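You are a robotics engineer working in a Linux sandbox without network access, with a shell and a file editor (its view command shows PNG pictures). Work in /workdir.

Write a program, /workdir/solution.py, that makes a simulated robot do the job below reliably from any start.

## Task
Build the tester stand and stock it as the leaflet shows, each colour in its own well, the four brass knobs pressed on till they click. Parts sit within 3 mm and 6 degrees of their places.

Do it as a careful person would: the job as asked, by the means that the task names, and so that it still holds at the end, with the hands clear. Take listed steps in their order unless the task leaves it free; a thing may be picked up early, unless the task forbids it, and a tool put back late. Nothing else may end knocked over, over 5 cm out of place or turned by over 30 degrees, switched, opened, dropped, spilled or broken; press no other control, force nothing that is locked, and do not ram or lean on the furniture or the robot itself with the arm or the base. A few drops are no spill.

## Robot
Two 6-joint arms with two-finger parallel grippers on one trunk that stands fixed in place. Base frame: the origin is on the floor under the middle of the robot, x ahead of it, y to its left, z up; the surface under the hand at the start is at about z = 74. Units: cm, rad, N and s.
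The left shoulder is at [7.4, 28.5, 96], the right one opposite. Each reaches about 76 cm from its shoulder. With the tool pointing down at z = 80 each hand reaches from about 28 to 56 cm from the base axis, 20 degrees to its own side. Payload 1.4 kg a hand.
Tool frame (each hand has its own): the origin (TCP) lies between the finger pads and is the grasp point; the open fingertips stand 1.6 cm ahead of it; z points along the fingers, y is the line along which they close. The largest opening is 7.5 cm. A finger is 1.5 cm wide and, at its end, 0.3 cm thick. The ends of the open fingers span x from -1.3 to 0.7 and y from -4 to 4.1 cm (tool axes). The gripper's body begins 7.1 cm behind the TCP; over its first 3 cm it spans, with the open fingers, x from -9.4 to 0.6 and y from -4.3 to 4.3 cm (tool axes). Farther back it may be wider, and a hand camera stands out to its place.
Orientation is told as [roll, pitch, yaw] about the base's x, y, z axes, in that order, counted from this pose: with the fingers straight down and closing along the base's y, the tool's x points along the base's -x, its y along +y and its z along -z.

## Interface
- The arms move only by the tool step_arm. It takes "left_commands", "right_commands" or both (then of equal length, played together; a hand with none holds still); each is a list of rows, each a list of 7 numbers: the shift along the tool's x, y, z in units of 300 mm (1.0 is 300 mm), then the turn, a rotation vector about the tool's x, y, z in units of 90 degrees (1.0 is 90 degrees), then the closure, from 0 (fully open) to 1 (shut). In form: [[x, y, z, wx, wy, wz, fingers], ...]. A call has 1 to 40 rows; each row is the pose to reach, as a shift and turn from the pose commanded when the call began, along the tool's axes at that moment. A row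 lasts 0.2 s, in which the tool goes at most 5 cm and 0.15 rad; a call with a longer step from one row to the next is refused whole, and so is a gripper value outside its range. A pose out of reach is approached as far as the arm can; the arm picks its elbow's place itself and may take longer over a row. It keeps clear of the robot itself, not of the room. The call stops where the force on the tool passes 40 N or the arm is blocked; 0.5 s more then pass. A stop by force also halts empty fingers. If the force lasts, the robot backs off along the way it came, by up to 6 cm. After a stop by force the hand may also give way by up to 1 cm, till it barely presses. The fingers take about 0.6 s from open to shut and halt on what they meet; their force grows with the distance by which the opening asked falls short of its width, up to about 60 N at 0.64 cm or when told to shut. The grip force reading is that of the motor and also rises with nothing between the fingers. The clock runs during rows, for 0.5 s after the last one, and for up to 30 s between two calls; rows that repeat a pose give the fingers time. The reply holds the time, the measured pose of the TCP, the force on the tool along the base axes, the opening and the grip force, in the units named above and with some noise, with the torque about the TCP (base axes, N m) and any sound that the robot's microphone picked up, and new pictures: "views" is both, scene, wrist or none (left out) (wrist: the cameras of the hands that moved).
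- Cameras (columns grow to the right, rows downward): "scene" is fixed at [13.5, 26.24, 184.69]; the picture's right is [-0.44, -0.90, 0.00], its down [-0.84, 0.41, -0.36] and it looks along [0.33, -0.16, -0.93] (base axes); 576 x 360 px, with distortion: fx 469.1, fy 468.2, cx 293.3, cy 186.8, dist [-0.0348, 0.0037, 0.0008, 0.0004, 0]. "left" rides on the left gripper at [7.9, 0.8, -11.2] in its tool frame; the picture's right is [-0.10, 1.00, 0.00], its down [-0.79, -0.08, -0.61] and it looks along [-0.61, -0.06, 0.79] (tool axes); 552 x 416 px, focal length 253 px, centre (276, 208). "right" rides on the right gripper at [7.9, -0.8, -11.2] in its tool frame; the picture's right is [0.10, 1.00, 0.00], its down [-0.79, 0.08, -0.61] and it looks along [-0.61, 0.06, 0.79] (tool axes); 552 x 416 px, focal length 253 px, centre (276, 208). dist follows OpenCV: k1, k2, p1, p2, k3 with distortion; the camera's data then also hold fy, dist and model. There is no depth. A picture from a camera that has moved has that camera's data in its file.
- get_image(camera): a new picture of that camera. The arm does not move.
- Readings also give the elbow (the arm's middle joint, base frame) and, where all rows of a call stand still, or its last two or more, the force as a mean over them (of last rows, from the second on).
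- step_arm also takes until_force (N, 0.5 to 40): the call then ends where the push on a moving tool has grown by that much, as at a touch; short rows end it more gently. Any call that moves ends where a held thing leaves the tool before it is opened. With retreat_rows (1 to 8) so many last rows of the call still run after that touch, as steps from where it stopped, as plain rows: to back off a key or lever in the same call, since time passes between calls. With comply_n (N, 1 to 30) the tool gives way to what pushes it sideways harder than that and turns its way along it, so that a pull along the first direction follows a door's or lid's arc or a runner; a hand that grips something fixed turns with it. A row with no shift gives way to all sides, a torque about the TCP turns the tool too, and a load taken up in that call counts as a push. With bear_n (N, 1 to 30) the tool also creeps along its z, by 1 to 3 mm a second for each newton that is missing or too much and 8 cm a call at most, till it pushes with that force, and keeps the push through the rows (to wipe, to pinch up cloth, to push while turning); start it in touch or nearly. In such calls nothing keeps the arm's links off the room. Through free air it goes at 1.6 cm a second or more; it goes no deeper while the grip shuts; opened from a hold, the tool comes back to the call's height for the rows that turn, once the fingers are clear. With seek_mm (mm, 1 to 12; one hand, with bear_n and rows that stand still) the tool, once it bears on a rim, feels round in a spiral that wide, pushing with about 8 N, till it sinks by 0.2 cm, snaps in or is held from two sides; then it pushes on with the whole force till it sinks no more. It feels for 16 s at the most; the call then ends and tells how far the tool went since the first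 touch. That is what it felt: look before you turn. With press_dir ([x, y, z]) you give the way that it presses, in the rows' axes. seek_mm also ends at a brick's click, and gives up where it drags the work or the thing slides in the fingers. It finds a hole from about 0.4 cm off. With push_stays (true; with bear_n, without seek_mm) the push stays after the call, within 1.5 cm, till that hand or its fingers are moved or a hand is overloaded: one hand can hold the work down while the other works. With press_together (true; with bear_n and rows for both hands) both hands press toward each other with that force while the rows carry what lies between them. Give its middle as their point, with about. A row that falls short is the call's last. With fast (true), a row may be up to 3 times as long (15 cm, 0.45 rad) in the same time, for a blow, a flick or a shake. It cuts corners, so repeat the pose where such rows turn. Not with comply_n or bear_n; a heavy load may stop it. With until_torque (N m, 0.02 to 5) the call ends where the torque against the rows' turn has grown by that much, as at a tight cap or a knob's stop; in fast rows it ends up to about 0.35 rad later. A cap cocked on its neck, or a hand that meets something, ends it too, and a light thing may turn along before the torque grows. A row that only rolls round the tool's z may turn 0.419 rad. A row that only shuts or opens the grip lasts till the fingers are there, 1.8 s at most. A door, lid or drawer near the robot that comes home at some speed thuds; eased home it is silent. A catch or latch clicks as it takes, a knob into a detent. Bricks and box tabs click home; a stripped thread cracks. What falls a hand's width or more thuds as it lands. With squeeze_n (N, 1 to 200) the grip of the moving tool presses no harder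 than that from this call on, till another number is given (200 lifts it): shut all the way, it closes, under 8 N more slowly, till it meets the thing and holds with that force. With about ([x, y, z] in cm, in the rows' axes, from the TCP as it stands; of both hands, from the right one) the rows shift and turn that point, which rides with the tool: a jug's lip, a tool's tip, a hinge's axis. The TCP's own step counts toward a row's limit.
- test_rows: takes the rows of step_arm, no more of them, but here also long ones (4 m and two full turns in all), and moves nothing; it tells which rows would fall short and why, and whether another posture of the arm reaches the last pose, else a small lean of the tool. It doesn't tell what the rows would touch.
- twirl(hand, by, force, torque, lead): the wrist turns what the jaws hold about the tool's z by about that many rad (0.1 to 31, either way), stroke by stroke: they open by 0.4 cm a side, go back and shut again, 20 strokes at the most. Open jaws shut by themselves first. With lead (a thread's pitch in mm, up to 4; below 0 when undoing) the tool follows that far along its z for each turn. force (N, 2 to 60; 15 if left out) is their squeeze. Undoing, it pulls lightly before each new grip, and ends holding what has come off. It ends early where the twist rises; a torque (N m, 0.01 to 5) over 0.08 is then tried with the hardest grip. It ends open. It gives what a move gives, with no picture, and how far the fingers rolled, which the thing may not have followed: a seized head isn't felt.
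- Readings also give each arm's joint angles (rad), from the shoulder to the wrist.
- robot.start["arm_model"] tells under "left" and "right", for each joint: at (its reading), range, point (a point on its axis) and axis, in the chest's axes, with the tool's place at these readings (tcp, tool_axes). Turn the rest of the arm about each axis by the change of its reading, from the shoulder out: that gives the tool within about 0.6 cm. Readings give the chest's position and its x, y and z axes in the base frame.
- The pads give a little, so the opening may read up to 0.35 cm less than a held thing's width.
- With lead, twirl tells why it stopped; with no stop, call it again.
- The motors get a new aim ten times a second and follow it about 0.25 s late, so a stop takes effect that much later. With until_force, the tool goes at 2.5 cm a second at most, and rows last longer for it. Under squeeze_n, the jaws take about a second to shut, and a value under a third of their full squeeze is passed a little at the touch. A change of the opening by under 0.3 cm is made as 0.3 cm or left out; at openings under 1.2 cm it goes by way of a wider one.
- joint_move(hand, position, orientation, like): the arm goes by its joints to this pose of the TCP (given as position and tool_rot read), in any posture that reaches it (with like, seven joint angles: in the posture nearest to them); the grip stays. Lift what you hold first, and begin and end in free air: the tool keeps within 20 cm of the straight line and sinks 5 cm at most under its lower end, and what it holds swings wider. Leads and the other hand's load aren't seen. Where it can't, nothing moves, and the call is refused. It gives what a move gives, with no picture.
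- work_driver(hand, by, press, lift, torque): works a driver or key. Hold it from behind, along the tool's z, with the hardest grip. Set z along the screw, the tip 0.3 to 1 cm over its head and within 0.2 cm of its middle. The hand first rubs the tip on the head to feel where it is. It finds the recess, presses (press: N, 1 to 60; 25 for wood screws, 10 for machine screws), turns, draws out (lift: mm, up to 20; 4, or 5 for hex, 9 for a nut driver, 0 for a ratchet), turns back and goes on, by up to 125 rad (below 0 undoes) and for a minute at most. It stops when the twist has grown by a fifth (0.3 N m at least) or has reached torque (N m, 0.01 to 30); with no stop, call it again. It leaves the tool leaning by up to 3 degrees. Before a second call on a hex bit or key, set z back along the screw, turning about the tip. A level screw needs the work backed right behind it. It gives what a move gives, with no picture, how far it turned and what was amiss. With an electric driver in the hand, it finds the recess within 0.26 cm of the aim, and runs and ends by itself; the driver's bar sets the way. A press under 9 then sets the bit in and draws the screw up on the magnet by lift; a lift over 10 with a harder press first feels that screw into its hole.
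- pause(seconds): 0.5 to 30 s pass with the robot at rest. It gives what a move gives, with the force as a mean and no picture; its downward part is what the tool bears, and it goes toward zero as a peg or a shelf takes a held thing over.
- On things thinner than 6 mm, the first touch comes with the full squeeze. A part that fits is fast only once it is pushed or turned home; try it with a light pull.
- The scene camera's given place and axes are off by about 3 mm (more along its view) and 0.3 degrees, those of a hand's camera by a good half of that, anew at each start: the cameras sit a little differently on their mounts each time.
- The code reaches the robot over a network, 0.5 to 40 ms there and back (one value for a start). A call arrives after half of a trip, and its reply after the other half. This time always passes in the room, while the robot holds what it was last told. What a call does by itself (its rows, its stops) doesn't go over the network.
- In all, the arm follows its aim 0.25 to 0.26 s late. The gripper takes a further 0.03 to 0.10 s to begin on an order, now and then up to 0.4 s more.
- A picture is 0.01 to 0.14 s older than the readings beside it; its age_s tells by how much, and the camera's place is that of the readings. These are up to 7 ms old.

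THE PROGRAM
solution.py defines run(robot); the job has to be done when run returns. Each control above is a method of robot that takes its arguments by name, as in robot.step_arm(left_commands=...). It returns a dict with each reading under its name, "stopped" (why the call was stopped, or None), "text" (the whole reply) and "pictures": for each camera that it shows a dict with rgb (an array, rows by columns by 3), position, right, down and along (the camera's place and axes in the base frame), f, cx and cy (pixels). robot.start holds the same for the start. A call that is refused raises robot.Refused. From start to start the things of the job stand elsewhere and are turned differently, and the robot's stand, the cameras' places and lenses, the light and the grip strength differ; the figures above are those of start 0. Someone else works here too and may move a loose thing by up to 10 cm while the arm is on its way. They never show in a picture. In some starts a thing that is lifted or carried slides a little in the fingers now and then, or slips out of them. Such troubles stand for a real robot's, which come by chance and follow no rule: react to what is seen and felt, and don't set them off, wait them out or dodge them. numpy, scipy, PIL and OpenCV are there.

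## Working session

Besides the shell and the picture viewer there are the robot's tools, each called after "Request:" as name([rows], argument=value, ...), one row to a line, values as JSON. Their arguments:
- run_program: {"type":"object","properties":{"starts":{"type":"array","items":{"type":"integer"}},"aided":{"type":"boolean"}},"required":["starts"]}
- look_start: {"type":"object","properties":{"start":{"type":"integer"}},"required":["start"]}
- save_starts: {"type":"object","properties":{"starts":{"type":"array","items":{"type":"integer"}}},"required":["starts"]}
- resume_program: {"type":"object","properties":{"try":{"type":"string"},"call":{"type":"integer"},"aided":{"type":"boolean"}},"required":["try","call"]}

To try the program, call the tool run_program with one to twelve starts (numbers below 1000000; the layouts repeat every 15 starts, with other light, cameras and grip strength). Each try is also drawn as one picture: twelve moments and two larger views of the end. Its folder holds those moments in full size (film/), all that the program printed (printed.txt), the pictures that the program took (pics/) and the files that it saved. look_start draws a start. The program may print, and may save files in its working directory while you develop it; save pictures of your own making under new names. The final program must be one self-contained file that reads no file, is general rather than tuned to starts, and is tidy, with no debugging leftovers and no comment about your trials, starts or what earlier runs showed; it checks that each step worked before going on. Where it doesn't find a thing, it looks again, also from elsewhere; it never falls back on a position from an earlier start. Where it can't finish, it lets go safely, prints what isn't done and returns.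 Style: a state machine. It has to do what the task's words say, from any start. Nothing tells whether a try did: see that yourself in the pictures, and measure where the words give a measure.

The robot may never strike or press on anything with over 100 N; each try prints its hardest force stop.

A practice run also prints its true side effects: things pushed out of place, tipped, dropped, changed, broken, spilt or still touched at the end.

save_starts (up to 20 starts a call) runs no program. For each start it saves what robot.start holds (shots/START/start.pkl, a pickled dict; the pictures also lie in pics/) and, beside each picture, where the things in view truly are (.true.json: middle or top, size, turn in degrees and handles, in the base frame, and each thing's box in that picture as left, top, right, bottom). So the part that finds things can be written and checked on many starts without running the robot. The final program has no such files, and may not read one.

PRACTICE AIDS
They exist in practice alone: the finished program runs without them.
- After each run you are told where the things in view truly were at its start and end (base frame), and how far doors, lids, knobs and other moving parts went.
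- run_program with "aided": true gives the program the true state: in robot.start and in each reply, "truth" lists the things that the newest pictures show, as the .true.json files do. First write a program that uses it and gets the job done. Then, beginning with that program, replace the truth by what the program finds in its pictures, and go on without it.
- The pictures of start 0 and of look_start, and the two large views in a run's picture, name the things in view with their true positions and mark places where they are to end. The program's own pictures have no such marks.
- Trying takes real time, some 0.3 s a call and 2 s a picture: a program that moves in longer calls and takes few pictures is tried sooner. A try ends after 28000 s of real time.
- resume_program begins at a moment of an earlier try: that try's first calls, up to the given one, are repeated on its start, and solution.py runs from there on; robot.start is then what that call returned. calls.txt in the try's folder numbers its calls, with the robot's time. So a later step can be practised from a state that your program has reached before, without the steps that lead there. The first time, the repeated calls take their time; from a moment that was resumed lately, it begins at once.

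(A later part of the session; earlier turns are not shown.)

```bash
cd /workdir && cat src/35_belief.py src/40_vision.py
```

```text
# ---------------------------------------------------------------- what is known, and how well

SEATED = spreads((0.05, 0.05, 0.03), (0.3, 0.3, 0.4))


class Belief:
    """One Kalman filter over the errors in the poses of arms, cameras and things.

    Each member has a slot in the error vector, tells how its pose (a twist in its own axes)
    depends on that vector, and takes corrections.
    """

    def __init__(self):
        self.members, self.covariance = [], np.zeros((0, 0))

    def join(self, member, covariance):
        self.members.append(member)
        self.covariance = block_diag(self.covariance, covariance)
        return slice(len(self.covariance) - len(covariance), len(self.covariance))

    def spread(self, H):
        return H @ self.covariance @ H.T

    def learn(self, H, prior, x, posterior):
        """Takes in that H times the errors, once spread as prior, has been narrowed to x and posterior."""
        gain = np.linalg.solve(prior, H @ self.covariance).T
        self.covariance -= gain @ (prior - posterior) @ gain.T
        self.covariance = (self.covariance + self.covariance.T) / 2
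        for member in self.members:
            member.correct(gain[member.slot] @ x)

    def measure(self, H, x, deviation):
        self.learn(H, self.spread(H) + deviation ** 2 * np.eye(len(x)), x, 0)

    def loosen(self, slot, covariance, kept=1.0):
        self.covariance[slot] *= kept
        self.covariance[:, slot] *= kept
        self.covariance[slot, slot] += covariance

    def redefine(self, slot, H):
        F = np.eye(len(self.covariance))
        F[slot] = H
        self.covariance = F @ self.covariance @ F.T


class Thing:
    """Something whose place is kept relative to what carries it: another thing, an arm, or the table (None)."""

    def __init__(self, belief, name, shape=None, grip=None):
        self.belief, self.name, self.shape, self.grip = belief, name, shape, grip
        self.place = self.carrier = self.seat = self.home = None
        self.shoved = self.settled = False
        self.slot = belief.join(self, spreads(0, 0))

    @property
    def root(self):
        return self.carrier.root if isinstance(self.carrier, Thing) else self

    @property
    def known(self):
        return self.root.place is not None

    @property
    def pose(self):
        return self.place if self.carrier is None else self.carrier.pose @ self.place

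    def sensitivity(self):
        if self.carrier is None:
            H = np.zeros((6, len(self.belief.covariance)))
        else:
            H = adjoint(inv(self.place)) @ self.carrier.sensitivity()
        H[:, self.slot] += np.eye(6)
        return H

    def sensitivity_from(self, other):
        """The same for the pose as seen from another member."""
        return self.sensitivity() - adjoint(inv(self.pose) @ other.pose) @ other.sensitivity()

    def correct(self, change):
        if self.place is not None:
            self.place = self.place @ twist(change)

    def loosen(self, covariance):
        self.belief.loosen(self.slot, covariance)

    def put(self, carrier, place, covariance):
        self.carrier, self.place = carrier, place
        self.belief.loosen(self.slot, covariance, kept=0.0)
        return self

    def forget(self):
        self.seat, self.settled = None, False
        self.put(None, None, spreads(0, 0))

    def settle(self, seat):
        """Takes in that the thing is there to stay in a seat, whose place is known better than a picture tells."""
        self.put(seat.carrier, seat.place, SEATED)
        self.seat, self.settled = seat, True

    def hand_over(self, carrier):
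        self.belief.redefine(self.slot, self.sensitivity_from(carrier))
        self.carrier, self.place = carrier, inv(carrier.pose) @ self.pose

    def slip(self, cm, degrees):
        """The spread of a held thing that slides between the pads."""
        to_own = adjoint(inv(self.place) @ frame(p=PINCH))
        return to_own @ spreads((cm, 0.1 * cm, cm), (degrees / 8, degrees, degrees / 8)) @ to_own.T

    def pinched_by(self, arm, hold):
        """Hands the thing to an arm whose fingers have centred it and squared it up; hold is the tool's pose as meant."""
        self.hand_over(arm)
        to_own = adjoint(inv(self.place) @ frame(p=PINCH))
        self.loosen(to_own @ spreads((0.06, 0.3, 0.06), (2, 0.6, 2)) @ to_own.T)
        if self.grip.round:
            points = [(0, 0, apply(hold, PINCH)[2] + z) for z in (-1, 1)]
        else:
            points = apply(hold, PINCH + np.array([(-1, 0, -1), (1, 0, -1), (0, 0, 1)]))
        across = self.place[1, :3]
        H = np.c_[np.tile(across, (len(points), 1)), np.cross(points, across)] @ self.sensitivity_from(arm)
        self.belief.measure(H, -apply(self.place, points)[:, 1], 0.015)


class Limb:
    """An arm's true pose from its readings.

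    Each joint is off by a constant and the whole arm by a small motion, which about cancel for a hand over the middle of the table.
    Each joint also lags by its gear's play, and the tool is off by a twist that changes as the arm moves.
    """

    OFFSETS = np.array([0.012, 0.012, 0.03, 0.06, 0.035, 0.06])
    PLAY = np.array([2.8, 1.2, 0.4, 0.6, 1.7, 1.1]) / 1000
    MOUNT, FLEX, JITTER = spreads(0.3, (0.2, 0.7, 0)), spreads(0.12, 0.28), spreads(0.03, 0.08)

    def __init__(self, belief, side):
        self.belief, self.side, self.q, self.width = belief, side, None, None
        self.offsets, self.mount, self.flex, self.lag = np.zeros((4, 6))
        self.middle, self.via = np.array([40, MIRROR[side] * 29, 94]), []
        causes = block_diag(np.diag(self.OFFSETS), np.sqrt(self.MOUNT))
        causes[6:9, :6] = -jacobian(side, inverse(side, tool_pose(self.middle)), self.middle)[:3] * self.OFFSETS
        self.slot = belief.join(self, block_diag(causes @ causes.T, self.FLEX))
        self.camera = Thing(belief, "camera").put(self, nominal_mount(side), spreads(0.15, 0.22))

    @property
    def stand(self):
        return frame(p=self.middle) @ twist(self.mount) @ frame(p=-self.middle)

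    def pose_at(self, q):
        return self.stand @ forward(self.side, q + self.offsets + self.lag) @ twist(self.flex)

    def joints_for(self, pose):
        return inverse(self.side, inv(self.stand) @ pose @ inv(twist(self.flex))) - self.offsets - self.lag

    def jacobian(self, q, point):
        return jacobian(self.side, q + self.offsets, apply(inv(self.stand), point))

    @property
    def pose(self):
        return self.pose_at(self.q)

    def sensitivity(self):
        pose, H = self.pose, np.zeros((6, len(self.belief.covariance)))
        joints = block_diag(pose[:3, :3].T, pose[:3, :3].T) @ self.jacobian(self.q, pose[:3, 3])
        H[:, self.slot] = np.hstack([joints, adjoint(inv(pose) @ frame(p=self.middle)), np.eye(6)])
        return H

    def correct(self, change):
        self.offsets, self.mount, self.flex = np.array([self.offsets, self.mount, self.flex]) + change.reshape(3, 6)

    def read(self, reply):
        angles = Rotation.from_euler("xyz", reply[f"{self.side}_tool_rot"])
        q = inverse(self.side, frame(angles.as_matrix() @ TOOL_DOWN, reply[f"{self.side}_position"]))
        before = q if self.q is None else self.q
        for step in np.diff([before, *self.via, q], axis=0):
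            self.lag = np.clip(self.lag - step * (np.abs(step) > self.PLAY / 3), -self.PLAY, self.PLAY)
        moved = norm(q - before)
        kept = np.exp(-moved / 0.9)
        noise = (1 - kept ** 2) * self.FLEX + min(0.1 + moved / 0.01, 1) * self.JITTER
        self.belief.loosen(slice(self.slot.stop - 6, self.slot.stop), noise, kept)
        self.q, self.flex, self.via, self.width = q, kept * self.flex, [], reply[f"{self.side}_width"]


# ---------------------------------------------------------------- pictures

CAMERA_PLACE = np.array([7.9, 0.8, -11.2])
CAMERA_AXES = np.array([[-0.096, 0.9954, 0.001], [-0.786, -0.076, -0.6135], [-0.6107, -0.059, 0.7897]])
FINGER = np.array([(0.65, 0.0, 1.3), (0.65, 0.3, 1.3), (-0.7, 0.0, 1.5), (-0.7, 0.3, 1.5), (0.65, 0.7, -1.6), (-3.1, 0.0, -1.6),
                   (0.65, 2.4, -5.2), (-5.2, 0.0, -3.9), (0.65, 2.4, -7.1), (0.65, 0.0, -7.1), (-5.2, 0.0, -7.1)])
COLOURS = {"walnut": (0.62, 0.44, 0.33), "shaded walnut": (0.4, 0.28, 0.2), "maple": (1.1, 0.93, 0.7), "maroon": (0.34, 0.15, 0.15),
           "grey": (0.56, 0.58, 0.6), "brass": (0.6, 0.46, 0.17), "coffee": (0.25, 0.19, 0.16), "print": (0.45, 0.35, 0.31),
           "lid": (0.65, 0.6, 0.59), "label": (0.6, 0.53, 0.38),
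           "green": (0.33, 0.68, 0.32), "orange": (1.1, 0.66, 0.37), "blue": (0.26, 0.41, 0.85),
           "pink": (1.02, 0.63, 0.78), "purple": (0.6, 0.38, 0.85), "red": (0.78, 0.26, 0.24)}


def nominal_mount(side):
    m = MIRROR[side]
    axes = CAMERA_AXES * [1, m, 1] * np.array([m, 1, 1])[:, None]
    return frame(Rotation.from_matrix(axes.T).as_matrix(), CAMERA_PLACE * [1, m, 1])


def chroma(rgb):
    return rgb / (np.sum(rgb, -1, keepdims=True) + 1e-6)


def likeness(rgb, name):
    """How much white-balanced colours look like the named one, from 0 to 1."""
    wanted = np.array(COLOURS[name])
    leeway = 0.02 + 0.25 * norm(chroma(wanted) - 1 / 3)
    lightness = np.log((rgb.sum(-1) + 0.03) / wanted.sum()) / (0.15 + 4 * leeway)
    return np.exp(-0.5 * ((chroma(rgb) - chroma(wanted)) ** 2).sum(-1) / leeway ** 2 - 0.5 * lightness ** 2)


class Picture:
    """A hand camera's picture. It is of use until that arm moves."""

    def __init__(self, data, limb, white=None):
        rgb = np.asarray(data["rgb"], np.float32)
        self.camera, self.focal = limb.camera, data["f"]
        self.centre = np.array([data["cx"] - 0.5, data["cy"] - 0.5])
        self.size = np.array(rgb.shape[1::-1])
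        self.white = np.percentile(rgb[:self.size[1] // 2:4, ::4], 90, axis=(0, 1)).astype(np.float32) if white is None else white
        self.colour, self.colour_maps = rgb / self.white, {}
        self.smooth = cv2.GaussianBlur(self.colour ** 0.8, (0, 0), 0.6)
        self.blocked = np.zeros(rgb.shape[:2], np.uint8)
        self.block_fingers(limb, 4)
        self.block_out(limb, [(0.7, y, z) for y in (-6.5, 6.5) for z in (-6.7, -11.0)], 4)

    def pixels(self, in_camera):
        return in_camera[..., :2] / np.maximum(in_camera[..., 2:], 0.5) * self.focal + self.centre

    def index(self, pixels):
        whole = np.clip(pixels.round().astype(int), 0, self.size - 1)
        return whole[..., 1], whole[..., 0]

    def block_out(self, limb, in_tool, margin):
        points = apply(inv(self.camera.pose) @ limb.pose, in_tool)
        if points[:, 2].min() > 0.5:
            hull = cv2.convexHull(np.clip(self.pixels(points), -5000, 5000).round().astype(np.int32))
            cv2.fillConvexPoly(self.blocked, hull, 1)
            cv2.polylines(self.blocked, [hull], True, 1, 2 * margin + 1)

    def block_spheres(self, centres, radii):
        for point, radius in zip(apply(inv(self.camera.pose), centres), radii):
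            if point[2] > radius + 1:
                cv2.circle(self.blocked, self.pixels(point).round().astype(int).tolist(), int(self.focal * radius / point[2]), 1, -1)

    def block_fingers(self, limb, margin):
        for sign in (1, -1):
            finger = (FINGER + [0, limb.width / 2, 0]) * [1, sign, 1]
            for part in (finger[:6], finger[4:]):
                self.block_out(limb, part, margin)

    def shows(self, pixels):
        return ((pixels > 3) & (pixels < self.size - 4)).all(-1) & (self.blocked[self.index(pixels)] == 0)

    @cached_property
    def response(self):
        """For eight directions, the strength of the best edge across it within three pixels."""
        gx, gy = (cv2.Sobel(self.smooth, cv2.CV_32F, *order) / 8 for order in ((1, 0), (0, 1)))
        xx, xy, yy = (gx * gx).sum(2), (gx * gy).sum(2), (gy * gy).sum(2)
        strength = np.minimum(np.sqrt(xx + yy) / 0.08, 1) * (self.blocked == 0)
        direction = np.arctan2(2 * xy, xx - yy)
        disc = cv2.getStructuringElement(cv2.MORPH_ELLIPSE, (7, 7))
        maps = [strength * np.maximum(np.cos(direction - k * np.pi / 4), 0) ** 2 for k in range(8)]
        return np.array([cv2.GaussianBlur(cv2.dilate(m, disc), (0, 0), 1.5) for m in maps])

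    def colour_scores(self, colour, in_camera):
        if colour not in self.colour_maps:
            scores = np.where(self.blocked, 0, cv2.blur(likeness(self.colour, colour), (3, 3)) - 0.2)
            scores[[0, -1]] = scores[:, [0, -1]] = 0
            self.colour_maps[colour] = scores
        return self.colour_maps[colour][self.index(self.pixels(in_camera))]

    def project(self, T, edges):
        """Edge samples under one pose in the camera's axes, or a stack of poses: points, pixels and normals."""
        points = apply(T, edges[:, :3])
        pixels = self.pixels(points)
        along = self.pixels(apply(T, edges[:, :3] + 0.01 * edges[:, 3:])) - pixels
        along /= norm(along, axis=-1, keepdims=True) + 1e-12
        return points, pixels, along[..., ::-1] * (-1, 1)

    def edge_scores(self, poses, edges):
        _, pixels, normals = self.project(poses, edges)
        bins = np.round(np.arctan2(normals[..., 1], normals[..., 0]) * 8 / np.pi).astype(int) % 8
        return np.where(self.shows(pixels), self.response[(bins, *self.index(pixels))] - 0.3, 0).mean(-1), pixels

    def nearest_edges(self, pixels, normals, reach):
        """Along each normal, the offset of the likeliest edge within reach pixels, and how clear it is (0 to 1)."""
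        offsets = np.arange(-reach - 1.5, reach + 1.6, 0.5)
        tangents = normals[:, ::-1] * (1, -1)
        profile = 0
        for aside in (-1, 0, 1):
            at = (pixels[:, None] + offsets[:, None] * normals[:, None] + aside * tangents[:, None]).astype(np.float32)
            profile = profile + cv2.remap(self.smooth, at[..., 0], at[..., 1], cv2.INTER_LINEAR, borderMode=cv2.BORDER_REPLICATE) / 3
        slope = norm(profile[:, 2:] - profile[:, :-2], axis=2)
        before, here, after, offsets = slope[:, :-2], slope[:, 1:-1], slope[:, 2:], offsets[2:-2]
        merit = np.sqrt(here) * ((here >= before) & (here >= after)) * np.exp(-0.5 * (offsets / reach) ** 2)
        best = np.arange(len(pixels)), merit.argmax(1)
        fine = 0.25 * (before[best] - after[best]) / np.minimum(before[best] - 2 * here[best] + after[best], -1e-9)
        clarity = np.clip((here[best] - 0.015) / 0.06, 0, 1) * (merit[best] > 0)
        return offsets[best[1]] + np.clip(fine, -0.5, 0.5), clarity


def distinct_best(scores, pixels, apart, keep):
    chosen = []
    for i in np.argsort(-scores)[:300]:
        if all(np.abs(pixels[i] - pixels[k]).mean() > apart for k in chosen):
            chosen.append(i)
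        if len(chosen) == keep:
            break
    return chosen


class Fit:
    """Matches the edges of things that move as one to a picture.

    The unknown is a twist of the first thing as the camera sees it; the belief, and any slack, hold it to zero.
    Misses count in pixels or, close up, in units of FINEST cm.
    """

    INDEPENDENT, FINEST = 20, 0.07

    def __init__(self, picture, group, others=(), slack=0):
        self.picture, self.thing, self.slack = picture, group[0], slack
        back = inv(self.thing.pose)
        self.group = [(t, back @ t.pose) for t in group]
        self.solids = self.group + [(t, back @ t.pose) for t in others if t not in group]
        self.guess = inv(back @ picture.camera.pose)
        self.H = self.thing.sensitivity_from(picture.camera)
        self.prior = self.thing.belief.spread(self.H) + spreads(0.015, 0.05) + slack
        self.x = np.zeros(6)
        self.edges = self.visible_edges()
        points, pixels, _ = picture.project(self.guess, self.edges)
        self.count = int((picture.shows(pixels) & (points[:, 2] > 1)).sum())
        self.share = self.surprise = 0

    @property
    def relative(self):
        return self.guess @ twist(self.x)

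    def unhidden(self, points, solids):
        eye, clear = inv(self.relative)[:3, 3], np.ones(len(points), bool)
        for thing, T in solids:
            back = inv(T)
            clear &= ~thing.shape.hides(apply(back, points), apply(back, eye))
        return clear

    def visible_edges(self):
        eye, edges = inv(self.relative)[:3, 3], []
        for thing, T in self.group:
            own = thing.shape.edges_from(apply(inv(T), eye))
            edges.append(np.hstack([apply(T, own[:, :3]), own[:, 3:] @ T[:3, :3].T]))
        edges = np.vstack(edges)
        return edges[self.unhidden(edges[:, :3], self.solids)]

    def refine(self, x, reaches):
        """The twist that puts the edges on those nearby, with the rows, misses and weights of that match."""
        picture, information = self.picture, np.linalg.inv(self.prior)
        for reach in reaches:
            points, pixels, normals = picture.project(self.guess @ twist(x), self.edges)
            seen = picture.shows(pixels) & (points[:, 2] > 1)
            if seen.sum() < 6:
                return x, np.zeros((0, 6)), np.zeros(0), np.zeros(0), np.zeros(0)
            own, normals = self.edges[seen, :3], normals[seen]
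            grain = np.maximum(self.FINEST * picture.focal / points[seen, 2:], 1)
            offsets, clarity = picture.nearest_edges(pixels[seen], normals * grain, reach)
            targets, normals = pixels[seen] + offsets[:, None] * normals * grain, normals / grain
            for _ in range(4):
                T = self.guess @ twist(x)
                points = apply(T, own)
                misses = ((targets - picture.pixels(points)) * normals).sum(1)
                pull = np.c_[normals, -(normals * points[:, :2]).sum(1) / points[:, 2]] * picture.focal / points[:, 2:]
                J = np.c_[pull @ self.guess[:3, :3], np.cross(own, pull @ T[:3, :3])]
                weights = clarity / (1 + (misses / (0.25 * reach)) ** 2) / (0.4 * reach) ** 2
                step = np.linalg.solve(J.T @ (J * weights[:, None]) + information, J.T @ (weights * misses) - information @ x)
                x, misses = x + step, misses - J @ step
        return x, J, misses, weights, clarity

    def starts(self):
        """The guess and, if the edges may be far from it, the best of many random twists."""
        def poses_at(xs):
            return self.guess @ frame(Rotation.from_rotvec(xs[:, 3:]).as_matrix(), xs[:, :3])

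        edges = self.edges[self.picture.shows(self.picture.project(self.guess, self.edges)[1])]
        edges = edges[::max(1, len(edges) // 70)]
        draws = np.random.default_rng(0).multivariate_normal(np.zeros(6), self.prior, 2400, method="eigh")
        scatter = np.median(norm(self.picture.pixels(apply(poses_at(draws[:30]), edges[:, :3])).std(0), axis=1))
        if scatter < 1.5:
            return [np.zeros(6)], (4, 2.5)
        xs = 1.3 * draws[:int(25 * scatter ** 2)]
        if scatter > 6:
            best = xs[distinct_best(*self.picture.edge_scores(poses_at(xs), edges), 4, 8)]
            xs = (best[:, None] + 0.3 * draws[:200]).reshape(-1, 6)
        return [np.zeros(6)] + list(xs[distinct_best(*self.picture.edge_scores(poses_at(xs), edges), 2.5, 5)]), (6, 4, 2.5)

    def run(self):
        if self.count < 8:
            return self
        information, best = np.linalg.inv(self.prior), -np.inf
        starts, reaches = self.starts()
        for x in starts:
            x, _, misses, _, clarity = self.refine(x, reaches)
            merit = (clarity * np.exp(-0.5 * (misses / 0.6) ** 2) - 0.25).sum() - 0.5 * x @ information @ x
            if merit > best:
                best, self.x = merit, x
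        self.edges = self.visible_edges()
        self.x, J, misses, weights, clarity = self.refine(self.x, (2.5, 1.5, 1.5))
        self.count = len(misses)
        self.share = ((np.abs(misses) < 0.8) & (clarity > 0.1)).sum() / max(self.count, 1)
        weights = weights * min(1, self.INDEPENDENT / max(self.count, 1))
        self.weight, self.pull = J.T @ (J * weights[:, None]), J.T @ (weights * (misses + J @ self.x))
        estimate = np.linalg.solve(self.weight + information, self.pull)
        self.surprise = np.sqrt(estimate @ information @ estimate)
        return self

    def tint(self):
        """How well the colours agree where the things should show them; None if none is in sight."""
        agreement = []
        for thing, T in self.group:
            for colour, points in thing.shape.spots.items():
                points = apply(T, points)
                pixels = self.picture.pixels(apply(self.relative, points))
                seen = self.picture.shows(pixels) & self.unhidden(points, [s for s in self.solids if s[0] is not thing])
                agreement += list(likeness(self.picture.colour[self.picture.index(pixels[seen])], colour))
        return np.mean(agreement) if agreement else None

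    def accept(self, slack=0):
        self.thing.loosen(self.slack + slack)
        posterior = np.linalg.inv(self.weight + np.linalg.inv(self.prior + slack))
        self.thing.belief.learn(self.H, self.prior + slack, posterior @ self.pull, posterior)


def likely_places(picture, group, places, keep=4):
    """Of many places for the group's first thing, those where colours and edges agree best with the picture."""
    back, to_camera = inv(group[0].pose), inv(picture.camera.pose)
    middles = apply(to_camera, places[:, :3, 3] + 2 * UP)
    pixels = picture.pixels(middles)
    places = places[(middles[:, 2] > 3) & ((pixels > -60) & (pixels < picture.size + 60)).all(1)]
    if len(places) == 0:
        return []
    tints = np.hstack([picture.colour_scores(colour, apply(to_camera @ places, apply(back @ thing.pose, points)))
                       for thing in group for colour, points in thing.shape.spots.items()]).mean(1)
    order = np.argsort(-tints)[:2500]
    places, tints = places[order], tints[order]
    group[0].place = places[0]
    edges = Fit(picture, group).edges
    scores, pixels = picture.edge_scores(to_camera @ places, edges[::max(1, len(edges) // 80)])
    return places[distinct_best(scores + tints, pixels, 6, keep)]
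```

```bash
cd /workdir && cat src/50_plan.py src/55_scene.py
```

```text
# ---------------------------------------------------------------- room for the hand

PINCH = np.array([0.0, 0.0, 0.7])
LINK_RADIUS = 4.2


def finger_spheres():
    """Along the ridges of a finger whose inner face is y = 0: rows of centre and radius."""
    z = np.array([1.35, 1.0, 0.6, 0.2, -0.3, -0.9, -1.6, -2.3, -3.0, -3.8, -4.6, -5.4, -6.2])
    radius = np.interp(-z, (-1.35, 1.6, 6.2), (0.15, 0.25, 0.4))
    thick = np.interp(-z, (-1.35, 1.6, 5.2), (0.3, 0.7, 2.4))
    far = np.interp(-z, (-1.5, 1.6, 3.8, 6.2), (-0.7, -3.1, -5.0, -9.2))
    ridges = [(0.65 - radius, thick - radius), (far + radius, radius), ((0.65 + far) / 2, thick - radius)]
    heel = np.c_[far + radius, thick - radius, z, radius][z <= -3]
    return np.vstack([np.c_[x, y, z, radius] for x, y in ridges] + [heel])


FINGER_SPHERES = finger_spheres()
BODY_SPHERES = np.vstack([np.c_[lattice(np.linspace(-8.5, -0.3, 4), np.linspace(-3.5, 3.5, 4), -8.1), np.ones(16)],
                          [(-4.4, 0, -12, 4.4), (-4.4, 0, -16.6, 4.2), (8.9, 0, -12.3, 2.6), (5.2, 0, -13, 1.5), (2, 0, -13, 1.5)]])


def hand_spheres(width):
    finger = FINGER_SPHERES + (0, width / 2, 0, 0)
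    return np.vstack([finger, finger * (1, -1, 1, 1), BODY_SPHERES])


def link_spheres(side, q):
    """Centres along the forearm and the wrist's link."""
    points = linkage(side, q)[1]
    share = np.array([0.0, 0.25, 0.5, 0.75, 1.0])[:, None]
    return points[..., 2:3, :] * (1 - share) + points[..., 3:4, :] * share


def clearance(centres, radii, things, cap=3.0):
    """For each row of spheres, the least gap to the things, up to cap."""
    gaps = np.full(centres.shape[:2], float(cap))
    low, high = (centres - radii[:, None]).min((0, 1)) - cap, (centres + radii[:, None]).max((0, 1)) + cap
    for thing in things:
        shape, pose = thing.shape, thing.pose
        middle, size = apply(pose, shape.middle), norm(shape.high - shape.low) / 2
        if (middle + size < low).any() or (middle - size > high).any():
            continue
        own = apply(inv(pose), centres)
        near = np.maximum(shape.low - own, own - shape.high).max(-1) - radii < gaps
        if near.any():
            gaps[near] = np.minimum(gaps[near], shape.distance(own[near]) - np.broadcast_to(radii, near.shape)[near])
    return gaps.min(1)


def sweep(arm, start, end):
    """Roughly how far the hand goes between two sets of joints."""
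    ends = apply(arm.pose_at(np.array([start, end])), [(0, 0, 0), (9, 0, -12), (-9, 0, -7)])
    return max(norm(ends[1] - ends[0], axis=1).max(), 22 * np.abs(end - start).max())


def route(arm, goal, things):
    """Stops on a way to the goal that soon gains room from the things at both ends and keeps it in between."""
    def samples(start, end):
        return np.linspace(start, end, int(sweep(arm, start, end) / 1.5) + 2)

    def side_steps(q):
        pose = arm.pose_at(q)
        back = (SHOULDER[arm.side] - pose[:3, 3]) * (1, 1, 0)
        moves = [up * UP + away * back / norm(back) for up in (0, 3, 7, 12, 18) for away in (0, 4, 9, 16)]
        stops = arm.joints_for(frame(p=np.array(moves)) @ pose)
        return [q] + [stop for stop in stops[1:] if joint_room(stop) > 0]

    def shortfall(path):
        tips = arm.pose_at(path)[:, :3, 3]
        wanted = np.minimum(first + 0.25 * norm(tips - tips[0], axis=1), last + 0.25 * norm(tips - tips[-1], axis=1))
        gaps = arm.clearance(path, things, other_at=arm.other.q)
        return (np.minimum(wanted, 2.8) - gaps).max() if gaps.min() > min(first, last, 0.7) - 0.1 else np.inf

    first, last = arm.clearance(np.array([arm.q, goal]), things, other_at=arm.other.q) - 0.1
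    leaving, arriving = side_steps(arm.q), side_steps(goal)
    ways = [(sweep(arm, arm.q, a) + sweep(arm, a, b) + sweep(arm, b, goal) + 3 * bool(i) + 3 * bool(k), i, k)
            for i, a in enumerate(leaving) for k, b in enumerate(arriving)]
    best, least = None, np.inf
    for _, i, k in sorted(ways)[:150]:
        stops = [arm.q] + leaving[i:i + bool(i)] + arriving[k:k + bool(k)] + [goal]
        short = shortfall(np.vstack([samples(a, b) for a, b in zip(stops, stops[1:])]))
        if short < least - 0.1:
            best, least = stops, short
        if least < 0.1:
            break
    if least > 1.5:
        raise NoWay(f"no clear way for the {arm.side} arm")
    return best


def viewpoint(arm, points, yaw, slope, distance, things, other_at=()):
    """Joints from which the camera sees the points, as nearly as may be from the given bearing, slope and distance.

    They keep clear of the other arm, also at the joints that it is yet to take.
    """
    middle = points.mean(0)
    turn, tilt, scale = grid(np.arange(-60, 61, 12), (-20, -10, 0, 10, 20), (0.85, 1, 1.2, 1.45))
    poses = tool_pose(np.zeros(3), yaw + rad(turn), rad(66 - slope - tilt))
    in_tool = apply(arm.camera.place, np.outer(scale * distance, (0, -0.24, 0.97)))
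    poses[:, :3, 3] = middle - (poses[:, :3, :3] @ in_tool[:, :, None])[..., 0]
    q = arm.joints_for(poses)
    costs = (turn / 25) ** 2 + (tilt / 15) ** 2 + (np.log(scale) / 0.2) ** 2 + 0.5 * q[:, 4] ** 2
    usable = np.flatnonzero(joint_room(q) > 0.1)
    others = [arm.other.q, *other_at]
    theirs, sizes = arm.other.spheres(others[-1], arm.other.width, False)
    best, least = None, np.inf
    for i in usable[np.argsort(costs[usable])]:
        if costs[i] > least:
            break
        if min(arm.gap_to_other(q[i:i + 1], joints)[0] for joints in others) < 2.0 or arm.clearance(q[i:i + 1], things, cap=4)[0] < 3.5:
            continue
        eye = (poses[i] @ arm.camera.place)[:3, 3]
        rays = np.linspace(points, eye, 16)[1:]
        hidden = (norm(rays[:, :, None] - theirs[sizes > 0.9], axis=-1) < sizes[sizes > 0.9] + 0.5).any((0, 2))
        for thing in things:
            hidden |= thing.shape.hides(apply(inv(thing.pose), points), apply(inv(thing.pose), eye))
        if costs[i] + 8 * hidden.mean() < least:
            best, least = q[i], costs[i] + 8 * hidden.mean()
    return best


def way_out(T):
    """The direction in which an open hand leaves a grasp: between straight up and back along the fingers."""
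    way = UP - T[..., :3, 2]
    return way / norm(way, axis=-1, keepdims=True)


def backed(T, distance):
    return frame(p=distance * way_out(T)) @ T


class Grip:
    """The ways to hold one kind of thing: pinch points and tool angles in the thing's axes.

    size is its width between the pads, and stand_off how far the open hand backs away to be clear of it.
    stands tells whether it stays upright on the bare table.
    """

    def __init__(self, shape, points, yaws, pitches, size, opening, squeeze,
                 weight=0, stand_off=4.5, balance=None, round_thing=False, stands=True):
        self.size, self.opening, self.squeeze, self.weight, self.stand_off = size, opening, squeeze, weight, stand_off
        self.round, self.stands = round_thing, stands
        self.spins = frame(rot_z(rad(np.arange(-180, 180, 7.5) if round_thing else np.zeros(1))))
        index, yaw, pitch = grid(range(len(points)), yaws, pitches)
        at = np.array(points, float)[index.astype(int)]
        poses = tool_pose(at, rad(yaw), rad(pitch)) @ frame(p=-PINCH)
        lever = 0 if balance is None else norm(at[:, :2] - balance, axis=1)
        costs = ((pitch - 15) / 40) ** 2 + (lever / 3.5) ** 2
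        free = [(shape.distance(centres) - BODY_SPHERES[:, 3]).min() > 1 for centres in apply(poses, BODY_SPHERES[:, :3])]
        self.poses, self.costs = poses[free], costs[free]


def awkwardness(arm, poses, lift, grip, things=None):
    """A cost for working at each tool pose: seeing between the fingers, rising by lift and backing away with the fingers open."""
    stages = [shift(z=lift) @ poses, backed(poses, grip.stand_off)]
    if things is not None:
        stages += [shift(z=0.4) @ poses, backed(poses, 2.0)]
    joints = [arm.joints_for(T) for T in stages]
    room = np.min([joint_room(q) for q in joints], 0)
    _, _, elbow, _, bend, roll = np.moveaxis(joints[0], -1, 0)
    costs = 3 * np.maximum(1 - room / 0.3, 0) ** 2 + 10 * np.maximum(1.1 - elbow, 0) ** 2 + 0.5 * bend ** 2 + 0.1 * roll ** 2
    costs[room < 0.03] = np.inf
    usable = np.isfinite(costs)
    if things is not None and usable.any():
        gap = np.min([arm.clearance(q[usable], things, grip.opening, load=False, cap=1.2) for q in joints], 0)
        sight = apply(poses[usable], np.linspace(arm.camera.place[:3, 3], PINCH, 18)[1:-3])
        costs[usable] += np.where(gap > 0.05, 6 * np.maximum(1 - gap / 0.8, 0) ** 2, np.inf)
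        costs[usable] += 2 * np.clip(1 - clearance(sight, np.zeros(14), things, cap=0.7) / 0.7, 0, 1)
    return costs


class Grasp:
    """An arm's best way to hold a thing at several sites, each the thing's pose, how far it is lifted and what is around."""

    def __init__(self, arm, thing, sites):
        grip, total, spins = thing.grip, thing.grip.costs.copy(), []
        for pose, lift, things in sites:
            live = np.isfinite(total)
            costs = np.full((len(total), len(grip.spins)), np.inf)
            costs[live] = awkwardness(arm, (pose @ grip.spins)[None] @ grip.poses[live, None], lift, grip, things)
            total += costs.min(1)
            spins.append(costs.argmin(1))
        best = total.argmin()
        self.arm, self.thing, self.cost = arm, thing, total[best]
        self.holds = [grip.spins[spin[best]] @ grip.poses[best] for spin in spins]


def best_grasp(arms, thing, sites):
    return min((Grasp(arm, thing, sites) for arm in arms), key=lambda grasp: grasp.cost)


PANEL_GRIP = Grip(PANEL, [*lattice((1.2, 2.2, 3.4), 0, (6.5, 7.6)), *lattice((-4, -2.5, -1), 0, 3.2)], 0, range(5, 75, 5),
                  size=1.2, opening=2.6, squeeze=45, weight=0.6, stand_off=5.5, balance=(0.9, 0))
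PLAIN_GRIP = Grip(PLAIN_SHELF, lattice(0, (-2, 0, 2, 4), 1.3), (-90, 90), range(-35, 50, 5),
                  size=5.0, opening=6.8, squeeze=50, weight=1.2, balance=(0, 0))
SLOTTED_GRIP = Grip(SLOTTED_SHELF, lattice(0, (-2, 0, 2, 4), 1.3), (-90, 90), range(-35, 50, 5),
                    size=5.6, opening=7.4, squeeze=50, weight=1.3, balance=(0, 0))
BOARD_GRIP = Grip(BOARD, lattice(0, (0, 2, 3.5, 5, 6.3), (10.5, 9)), -90, range(10, 90, 5),
                  size=0.4, opening=3.6, squeeze=60, weight=0.5, stand_off=5.5, balance=(0, 0), stands=False)
KNOB_GRIP = Grip(KNOB, [(0, 0, 1.3)], 0, range(10, 60, 5), size=1.36, opening=3.0, squeeze=45, weight=0.1, round_thing=True)
HOLDER_GRIP = Grip(HOLDER, [(0, 0, 2.6)], range(-60, 61, 10), range(10, 60, 5),
                   size=1.2, opening=2.6, squeeze=25, weight=0.1, stand_off=6.5, stands=False)
TESTER_GRIP = Grip(tester_bottle("red"), [(0, 0, 7.3)], 0, range(10, 65, 5), size=1.7, opening=3.8, squeeze=30, weight=0.5, round_thing=True)
JAR_GRIP = Grip(JAR, [(0, 0, 3.4)], 0, range(10, 60, 5), size=4.15, opening=6.2, squeeze=30, weight=0.7, round_thing=True)
BASE_GRIP = Grip(BASE, [(FRONT_ROW_X, 13.05, BASE_TOP + 0.4)], 0, range(5, 55, 5), size=3.95, opening=5.4, squeeze=60)
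RACK_GRIP = Grip(RACK, lattice((-4.6, -3.4, -2.0), np.mean(POCKET_YS) - 0.12, RACK_TOP + 0.1), 0, range(10, 58, 3),
                 size=4.1, opening=4.85, squeeze=60)


# ---------------------------------------------------------------- the things on the table

INKS = {"green": (0.25, 0.43, 0.25), "orange": (0.7, 0.42, 0.25), "blue": (0.19, 0.27, 0.52),
        "pink": (0.72, 0.46, 0.55), "purple": (0.29, 0.2, 0.4), "red": (0.52, 0.19, 0.19)}


def sliding(distance, degrees):
    return spreads((distance, distance, 0), (0, 0, degrees))


def on_table(pose):
    return flat(*pose[:2, 3], yaw_of(pose))


class Seat:
    """A place on a carrier (None for the table), and how deep a thing goes into it."""

    way_in = np.zeros(3)

    def __init__(self, carrier, place, depth=0.0):
        self.carrier, self.place, self.depth = carrier, place, depth

    @property
    def pose(self):
        return self.place if self.carrier is None else self.carrier.pose @ self.place

    @property
    def guides(self):
        """The things that have to be seen to know where the seat is."""
        return [self.carrier] if self.carrier else []


class ShelfSeat(Seat):
    """A pair of pins, wherever the panels stand in their slots. The shelf comes in from the front, clear of the step behind."""

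    way_in = np.array([-1.3, 0, 0])

    def __init__(self, base, panels, pin, hole_x):
        self.carrier, self.panels, self.pin, self.hole_x, self.depth = base, panels, pin, hole_x, PIN

    @property
    def place(self):
        right, left = (apply(panel.place, (self.pin[0], 0, self.pin[1])) for panel in self.panels)
        across = left - right
        return frame(rot_z(np.arctan2(-across[0], across[1])), (left + right) / 2) @ shift(-self.hole_x)

    @property
    def guides(self):
        return self.panels


class Scene:
    def __init__(self, belief):
        self.belief, self.things = belief, []
        self.base = self.add("base", BASE, BASE_GRIP)
        self.rack = self.add("rack", RACK, RACK_GRIP)
        self.panels = [self.add("side panel", PANEL, PANEL_GRIP, Seat(self.rack, shift(0, y, 0.6), 1.4)) for y in POCKET_YS]
        self.board = self.add("name board", BOARD, BOARD_GRIP, Seat(self.rack, shift(-1.5, 4.2, 0.4), 1.6))
        self.upper = self.add("slotted shelf", SLOTTED_SHELF, SLOTTED_GRIP)
        self.lower = self.add("plain shelf", PLAIN_SHELF, PLAIN_GRIP)
        self.tray = self.add("tray", TRAY)
        self.knobs = [self.add("knob", KNOB, KNOB_GRIP, Seat(self.tray, shift(-2.2, y, TRAY_TOP), 0.6)) for y in TRAY_YS]
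        self.holders = [self.add("blotter holder", HOLDER, HOLDER_GRIP, Seat(self.tray, shift(2.2, y, 0.6), PEG)) for y in TRAY_YS]
        self.easel = self.add("easel", EASEL)
        self.leaflet = self.add("leaflet", LEAFLET).put(self.easel, shift(z=0.55) @ frame(rot_y(rad(30))), spreads(0, 0))
        self.testers = {colour: self.add(f"{colour} tester", tester_bottle(colour), TESTER_GRIP) for colour in INKS}
        self.jar = self.add("jar", JAR, JAR_GRIP)
        self.structure = [*self.panels, self.lower, self.upper]

    def add(self, name, shape, grip=None, seat=None):
        thing = Thing(self.belief, name, shape, grip)
        self.things.append(thing)
        if seat:
            thing.put(seat.carrier, seat.place, SEATED).seat = seat
        return thing

    def group(self, first, without=()):
        """A thing and all that rests on it."""
        return [first] + [t for part in self.things if part.carrier is first and part not in without for t in self.group(part, without)]

    def known(self, without=()):
        return [t for t in self.things if t.known and t not in without]

    def roots(self):
        return [t for t in self.things if t.carrier is None]

    def missing(self):
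        return [t for t in self.roots() if not t.known]

    def room_around(self, thing, poses):
        """The gap between the thing, were it at each of the poses, and all that doesn't rest on it."""
        low, high = thing.shape.low, thing.shape.high
        points = apply(poses, lattice(*(np.linspace(a, b, int((b - a) / 2) + 3) for a, b in zip(low[:2], high[:2])), 0.7))
        return clearance(points, np.zeros(points.shape[1]), self.known(without=self.group(thing)))

    def free_spots(self, thing, side):
        """Poses for a thing on one side of the table, with room all round."""
        turns = range(-180, 180, 30) if thing.grip.round else (-30, -15, 0, 15, 30)
        poses = flat(*grid(range(30, 58, 3), MIRROR[side] * np.arange(5, 45, 3), rad(turns)))
        return poses[self.room_around(thing, poses) > 2.9]

    def find(self, picture, thing):
        """Searches the picture for a thing standing anywhere on the table; True if it is there."""
        before = thing.carrier, thing.place
        small = thing.shape.high[:2].max() < 3
        step, yaws = (0.5, 0) if small else (1.0, rad(np.arange(-48, 49, 6)))
        places = flat(*grid(np.arange(21, 68 if small else 80, step), np.arange(-62, 58, step), yaws))
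        thing.put(None, flat(0, 0), spreads(0, 0))
        best, best_merit = None, 0
        for place in likely_places(picture, self.group(thing), places):
            thing.place = place
            if self.room_around(thing, place[None])[0] < -0.65:
                continue
            fit = Fit(picture, self.group(thing), self.known(), sliding(0.6 * step, 3)).run()
            unmistakable = fit.count > 200 and fit.share > 0.93
            tint = max(fit.tint() or 0, 0.4 * unmistakable)
            merit = (fit.share + tint - thing.shape.crisp - 0.45) * fit.count
            if fit.count > 0.2 * len(fit.edges) + 30 and fit.share > thing.shape.crisp and tint > 0.35 and merit > best_merit:
                best, best_merit = (place, fit), merit
        if best is None:
            thing.put(*before, sliding(0.5, 2))
            return False
        thing.place = best[0]
        best[1].accept(sliding(4, 15))
        thing.seat, thing.home = None, thing.home if thing.shoved else thing.pose
        return True

    def slacks(self, thing):
        """How far the thing may have gone unnoticed: as a rule, and after each kind of mishap."""
        if thing.carrier is None:
            return sliding(0.02, 0.08), sliding(0.6, 3)
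        if isinstance(thing.carrier, Thing):
            return spreads(0.005, 0.02), spreads(0.05, 1.0) if thing.settled else spreads(0.25, 2.5)
        return thing.slip(0.02, 0.2), spreads((0.04, 0.04, 0.6), 0.5), thing.slip(0.08, 5)

    def observe(self, picture, group, needed):
        """Fits a group to the picture: True if it is there, False if it plainly isn't, None if that can't be told."""
        crisp = group[0].shape.crisp
        usual, *mishaps = (Fit(picture, group, self.known(), slack) for slack in self.slacks(group[0]))
        if usual.count < (min(20, len(group[0].shape.edges) / 4) if needed else 40):
            return None
        best = usual.run()
        doubt = 0.85 if isinstance(group[0].carrier, Limb) else crisp - (0.07 if needed else 0.2)
        if usual.surprise > 4.5 or usual.share < doubt:
            mishap = max((fit.run() for fit in mishaps), key=lambda fit: fit.share - 0.02 * fit.surprise)
            if usual.surprise > 4.5 or mishap.share > max(usual.share + 0.12 + 3 / max(usual.count, 1), crisp - 0.07):
                best = mishap
        if best.surprise < 4.5 and best.share > crisp - (0.18 if needed and best is usual else 0.07):
            best.accept()
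            return True
        return False if best.share < crisp - 0.25 or (best.tint() or 1) < 0.15 else None

    def study(self, picture, needed=()):
        """Corrects the camera and all things in sight, the needed ones each by itself. Returns the verdict on each."""
        roots = [t for t in self.roots() if t.known]
        parts = [t for t in needed if t.carrier is not None]
        verdicts = {}
        for thing in roots + parts:
            verdicts[thing] = self.observe(picture, self.group(thing, parts), thing in needed)
            if verdicts[thing] is False and thing.carrier is None:
                verdicts[thing] = self.find(picture, thing)
        return verdicts

    def read_plan(self, picture):
        """The testers in the order of the leaflet's plan, or None unless its colours are plain to see."""
        fit = Fit(picture, [self.leaflet], self.known(), spreads(0.1, 0.3)).run()
        dots = np.array([*PLAN_DOTS, BLANK_PAPER])
        pixels = picture.pixels(apply(fit.relative, dots[:, None] + lattice(0, (-0.08, 0, 0.08), (-0.08, 0, 0.08))))
        if not picture.shows(pixels).all() or not fit.unhidden(dots, fit.solids).all():
            return None
        colours = picture.colour[picture.index(pixels)].mean(1)
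        misses = norm(chroma(colours[:-1] / colours[-1])[:, None] - chroma(np.array(list(INKS.values()))), axis=2)
        rows, order = linear_sum_assignment(misses ** 2)
        return [self.testers[list(INKS)[i]] for i in order] if misses[rows, order].max() < 0.13 else None
```

```bash
cd /workdir && cat src/20_kin.py src/57_steps.py
```

```text
# ---------------------------------------------------------------- arm kinematics
# Joints: swing, shoulder, elbow, wrist pitch, wrist bend, roll; the same signs on both arms.

TOOL_DOWN = np.diag([-1.0, 1.0, -1.0])
SHOULDER = {"left": np.array([6.0, 30.0, 96.0]), "right": np.array([6.0, -30.0, 96.0])}
MIRROR = {"left": 1.0, "right": -1.0}
UPPER_ARM, FOREARM, WRIST_LINK = 26.4, np.array([24.5, 0.0, 6.0]), 7.4
WRIST_IN_TOOL = np.array([-4.4, 0.0, -16.63])
JOINT_LOW = np.array([-2.5, -1.535, 0.245, -1.535, -1.535, -2.059])
JOINT_HIGH = np.array([2.5, 2.059, 3.054, 1.535, 1.535, 2.059])


def linkage(side, q):
    """The tool's pose, and each joint's point and axis."""
    R1 = rot_z(q[..., 0])
    R2 = R1 @ rot_y(q[..., 1])
    R3 = R2 @ rot_y(q[..., 2] - np.pi / 2)
    R4 = R3 @ rot_y(q[..., 3] - np.pi / 2)
    R5 = R4 @ rot_x(-q[..., 4])
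    R6 = R5 @ rot_z(-q[..., 5]) @ TOOL_DOWN
    shoulder = SHOULDER[side] + 2.0 * R1[..., 0]
    elbow = shoulder + UPPER_ARM * R2[..., 2]
    pitch = elbow + R3 @ FOREARM
    wrist = pitch - WRIST_LINK * R4[..., 2]
    points = np.stack([SHOULDER[side] + 0 * shoulder, shoulder, elbow, pitch, wrist, wrist], -2)
    axes = np.stack([R1[..., 2], R1[..., 1], R1[..., 1], R1[..., 1], -R4[..., 0], -R5[..., 2]], -2)
    return frame(R6, wrist - R6 @ WRIST_IN_TOOL), points, axes


def forward(side, q):
    return linkage(side, q)[0]


def jacobian(side, q, point):
    """How a point that rides on the tool shifts (rows 0 to 2) and turns (3 to 5) with each joint."""
    _, points, axes = linkage(side, q)
    return np.vstack([np.cross(axes, point - points).T, axes.T])


def inverse(side, T):
    """The joints for a tool pose; beyond the arm's reach, the elbow comes out under its limit."""
    x, y, z = np.moveaxis(apply(T, WRIST_IN_TOOL) - SHOULDER[side], -1, 0)
    swing = np.arctan2(y, x)
    along = (rot_z(-swing) @ T[..., :3, :3])[..., 2]
    bend = -np.arcsin(np.clip(along[..., 1], -1, 1))
    lean = np.arctan2(-along[..., 0], -along[..., 2])
    out, up = np.hypot(x, y) - 2.0 + WRIST_LINK * np.sin(lean), z + WRIST_LINK * np.cos(lean)
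    forearm = norm(FOREARM)
    cosine = (out ** 2 + up ** 2 - UPPER_ARM ** 2 - forearm ** 2) / (2 * UPPER_ARM * forearm)
    fold = np.arccos(np.clip(cosine, -1, 1))
    elbow = fold + np.arctan2(FOREARM[2], FOREARM[0])
    shoulder = np.arctan2(out, up) - np.arctan2(forearm * np.sin(fold), UPPER_ARM + forearm * np.cos(fold))
    rest = np.swapaxes(rot_z(swing) @ rot_y(lean) @ rot_x(-bend), -1, -2) @ T[..., :3, :3] @ TOOL_DOWN
    pitch = lean - shoulder - elbow + np.pi
    return np.stack([swing, shoulder, elbow - 2 * np.maximum(cosine - 1, 0), pitch, bend, -yaw_of(rest)], -1)


def joint_room(q):
    """How far the tightest joint is from where it stops being of use, in rad."""
    return np.minimum(q - JOINT_LOW - [0, 0.7, 0.17, 0, 0.15, 0], JOINT_HIGH - q - [0, 0, 0.4, 0, 0.15, 0]).min(-1)


def within_reach(q, margin=0.0):
    return np.clip(q, JOINT_LOW + 0.02 + margin, JOINT_HIGH - 0.02 - margin)


def tool_pose(position, yaw=0.0, pitch=0.0):
    """Fingers down, then leant forward by pitch and turned to face yaw."""
    return frame(rot_z(yaw) @ rot_y(-np.asarray(pitch)) @ TOOL_DOWN, position)


# ---------------------------------------------------------------- the steps, and making them possible

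LIFT, EASY_ENOUGH, SHOVE_COST = 1.0, 3.0, 2.0
MAY_STAY_CM, MAY_STAY_TURN = 4.2, rad(26)


class Step:
    """Putting one thing into its seat. With a stopover it may change hands there; an interim step only parks it."""

    def __init__(self, thing, seat, stopover=None, clicks=False, interim=False):
        self.thing, self.seat, self.stopover, self.clicks, self.interim = thing, seat, stopover, clicks, interim

    @property
    def sites(self):
        depth = self.thing.seat.depth if self.thing.seat else 0.0
        return [(self.thing.pose, depth + LIFT), (self.seat.pose, self.seat.depth + LIFT)]

    def error(self):
        """How far the thing is from its seat, in cm and degrees; a round thing may face any way."""
        off = inv(self.seat.pose) @ self.thing.pose
        return norm(off[:3, 3]), np.degrees(tilt_of(off) if self.thing.grip.round else norm(rotvec(off[:3, :3])))

    @property
    def done(self):
        return self.thing.settled and self.thing.seat is self.seat

    def seated(self):
        if not (self.thing.known and self.seat.carrier.known):
            return False
        distance, degrees = self.error()
        return distance < 0.35 and degrees < 5.5


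def leaflet_steps(scene, testers):
    base, (right, left) = scene.base, scene.panels
    left_slot, right_slot = (Seat(base, shift(SLOT_X, y, BASE_TOP - PANEL_DEPTH), PANEL_DEPTH) for y in SIDE_YS)
    pins = [Seat(panel, shift(x, 0, z + SHELF_TOP), PIN - SHELF_TOP) for x, z in PINS[::-1] for panel in (left, right)]
    wells = [Seat(shelf, shift(x, y, SHELF_TOP - WELL_DEPTH), WELL_DEPTH)
             for shelf, x in ((scene.upper, UPPER_WELL_X), (scene.lower, 0)) for y in WELL_YS]
    holes = [Seat(base, shift(FRONT_ROW_X, y, BASE_TOP - PEG), PEG) for y in HOLDER_YS]
    return [Step(right, right_slot, stopover=left_slot), Step(left, left_slot),
            Step(scene.lower, ShelfSeat(base, scene.panels, PINS[0], 0)),
            Step(scene.upper, ShelfSeat(base, scene.panels, PINS[1], UPPER_HOLE_X)),
            *(Step(knob, pin, clicks=True) for knob, pin in zip(scene.knobs, pins)),
            Step(scene.board, Seat(scene.upper, shift(BOARD_SLOT_X, 0, SHELF_TOP - BOARD_DEPTH), BOARD_DEPTH)),
            *map(Step, testers, wells), *map(Step, scene.holders, holes),
            Step(scene.jar, Seat(base, shift(FRONT_ROW_X, JAR_Y, BASE_TOP - JAR_DEPTH), JAR_DEPTH))]


def grasp_for(arms, scene, step):
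    return best_grasp(arms, step.thing, [(*site, scene.known(without=[step.thing])) for site in step.sites])


def astray(thing, poses, share=1.0):
    """Whether the thing would be too far from where it was found to be left there."""
    off = inv(thing.home) @ poses
    return (norm(off[..., :2, 3], axis=-1) > share * MAY_STAY_CM) | (np.abs(yaw_of(off)) > share * MAY_STAY_TURN)


def slide(start, end, shares):
    """Poses on the table between two others."""
    shares = np.asarray(shares)[..., None]
    turn = wrap(yaw_of(end) - yaw_of(start))
    return frame(rot_z(yaw_of(start) + shares[..., 0] * turn), start[..., :3, 3] * (1 - shares) + end[..., :3, 3] * shares)


class Shove:
    """Sliding something over the table to a new pose."""

    def __init__(self, arms, scene, thing, pose):
        self.thing, self.pose = thing, pose
        sites = [(thing.pose, 0.4, scene.known(without=[thing])), (pose, 0.4, scene.known(without=scene.group(thing)))]
        self.grasp = best_grasp(arms, thing, sites)


def crowding(scene, poses):
    """A cost for the base at each pose: the finished stand would be in the way of a hand that has yet to pull the rack."""
    rack = scene.rack
    if len(scene.group(rack)) == 1 and not astray(rack, rack.pose):
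        return np.zeros(len(poses))
    hold = rack.pose @ tool_pose((-2, np.mean(POCKET_YS), RACK_TOP), 0, rad(42))
    pulls = (0, 0 if rack.shoved else -3)
    centres = apply(inv(poses), np.vstack([apply(shift(x) @ hold, BODY_SPHERES[:, :3]) for x in pulls]))
    gaps = STAND.distance(centres.reshape(-1, 3)).reshape(len(poses), len(pulls), -1) - BODY_SPHERES[:, 3]
    return 3 * np.clip(1 - gaps.min((1, 2)) / 2.0, 0, 2)


def shove_choices(arms, scene, thing):
    """Poses to which a thing on the table might be slid, the present one first, and the cost of each."""
    if thing.grip is None or thing.grip.round:
        return thing.pose[None], np.zeros(1)
    dx, dy, turn = grid((0, 2, -2, -3.8, -6.5, -10), (0, -1.5, 1.5, -3.5, 3.5, 6.5), (0, -6, 6, -14, 14, -24, 24, -38, 38))
    poses = flat(thing.pose[0, 3] + dx, thing.pose[1, 3] + dy, yaw_of(thing.pose) + rad(turn))
    room = np.minimum(*(scene.room_around(thing, slide(thing.pose, poses, np.full(len(poses), share))) for share in (0.5, 1)))
    costs = SHOVE_COST + np.hypot(dx, dy) / 8 + np.abs(turn) / (20 if thing is scene.base else 50)
    if thing in (scene.base, scene.rack):
        costs += (4 if thing is scene.base else 1.5) * SHOVE_COST * astray(thing, poses)
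    if thing is scene.base:
        costs += crowding(scene, poses)
    holds, others = thing.grip.poses, scene.known(without=[thing])
    costs += np.min([awkwardness(arm, thing.pose @ holds, 0.4, thing.grip, others)
                     + awkwardness(arm, poses[:, None] @ holds, 0.4, thing.grip) for arm in arms], (0, 2))
    costs[0] = 0
    free = (room >= min(1.5, room[0])) & np.isfinite(costs)
    return poses[free], costs[free]


def helpful_shove(arms, scene, step, present_cost):
    """A shove of the part, of what it stands in or of the base that makes the step worth the while; or None."""
    def cost_with(places):
        before = [root.place for root in roots]
        for root, place in zip(roots, places):
            root.place = place
        cost = grasp_for(arms, scene, step).cost
        for root, place in zip(roots, before):
            root.place = place
        return cost

    grip, ends = step.thing.grip, (step.thing.root, step.seat.carrier.root)
    roots = list(dict.fromkeys(ends))
    choices = [shove_choices(arms, scene, root) for root in roots]
    holds = grip.spins[::4, None] @ grip.poses
    tables = [[price[:, None] + sum(awkwardness(arm, (poses @ inv(root.pose) @ pose)[:, None, None] @ holds, lift, grip).min(1)
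                                    for end, (pose, lift) in zip(ends, step.sites) if end is root)
               for root, (poses, price) in zip(roots, choices)] for arm in arms]
    for _ in range(60):
        totals = np.array([grip.costs + sum(table.min(0) for table in own) for own in tables])
        arm, hold = np.unravel_index(totals.argmin(), totals.shape)
        picks = [table[:, hold].argmin() for table in tables[arm]]
        if not totals[arm, hold] < present_cost:
            break
        if not any(picks):
            tables[arm][0][0, hold] = np.inf
            continue
        which = np.flatnonzero(picks)[0]
        shove = Shove(arms, scene, roots[which], choices[which][0][picks[which]])
        if shove.grasp.cost < 6 and cost_with([poses[pick] for (poses, _), pick in zip(choices, picks)]) < min(present_cost - SHOVE_COST, 8):
            return shove
        for own in tables:
            own[which][picks[which]] = np.inf
    return None


def clearing_shove(arms, scene):
    """A shove of the base that makes room for a hand at the rack; or None."""
    poses, costs = shove_choices(arms, scene, scene.base)
    crowded = crowding(scene, poses)
    for i in sorted(np.flatnonzero(crowded < crowded[0] - 1), key=costs.__getitem__)[:20]:
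        shove = Shove(arms, scene, scene.base, poses[i])
        if shove.grasp.cost < 6:
            return shove
    return None


def shove_back(arms, scene, thing):
    """The easiest shove that takes a thing back near to where it was found; or None."""
    shoves = [Shove(arms, scene, thing, pose) for pose in slide(thing.pose, thing.home, np.linspace(0.2, 1, 9))
              if not astray(thing, pose, 0.8) and scene.room_around(thing, pose[None])[0] > 0.3]
    return min((shove for shove in shoves if np.isfinite(shove.grasp.cost)), key=lambda shove: shove.grasp.cost, default=None)
```

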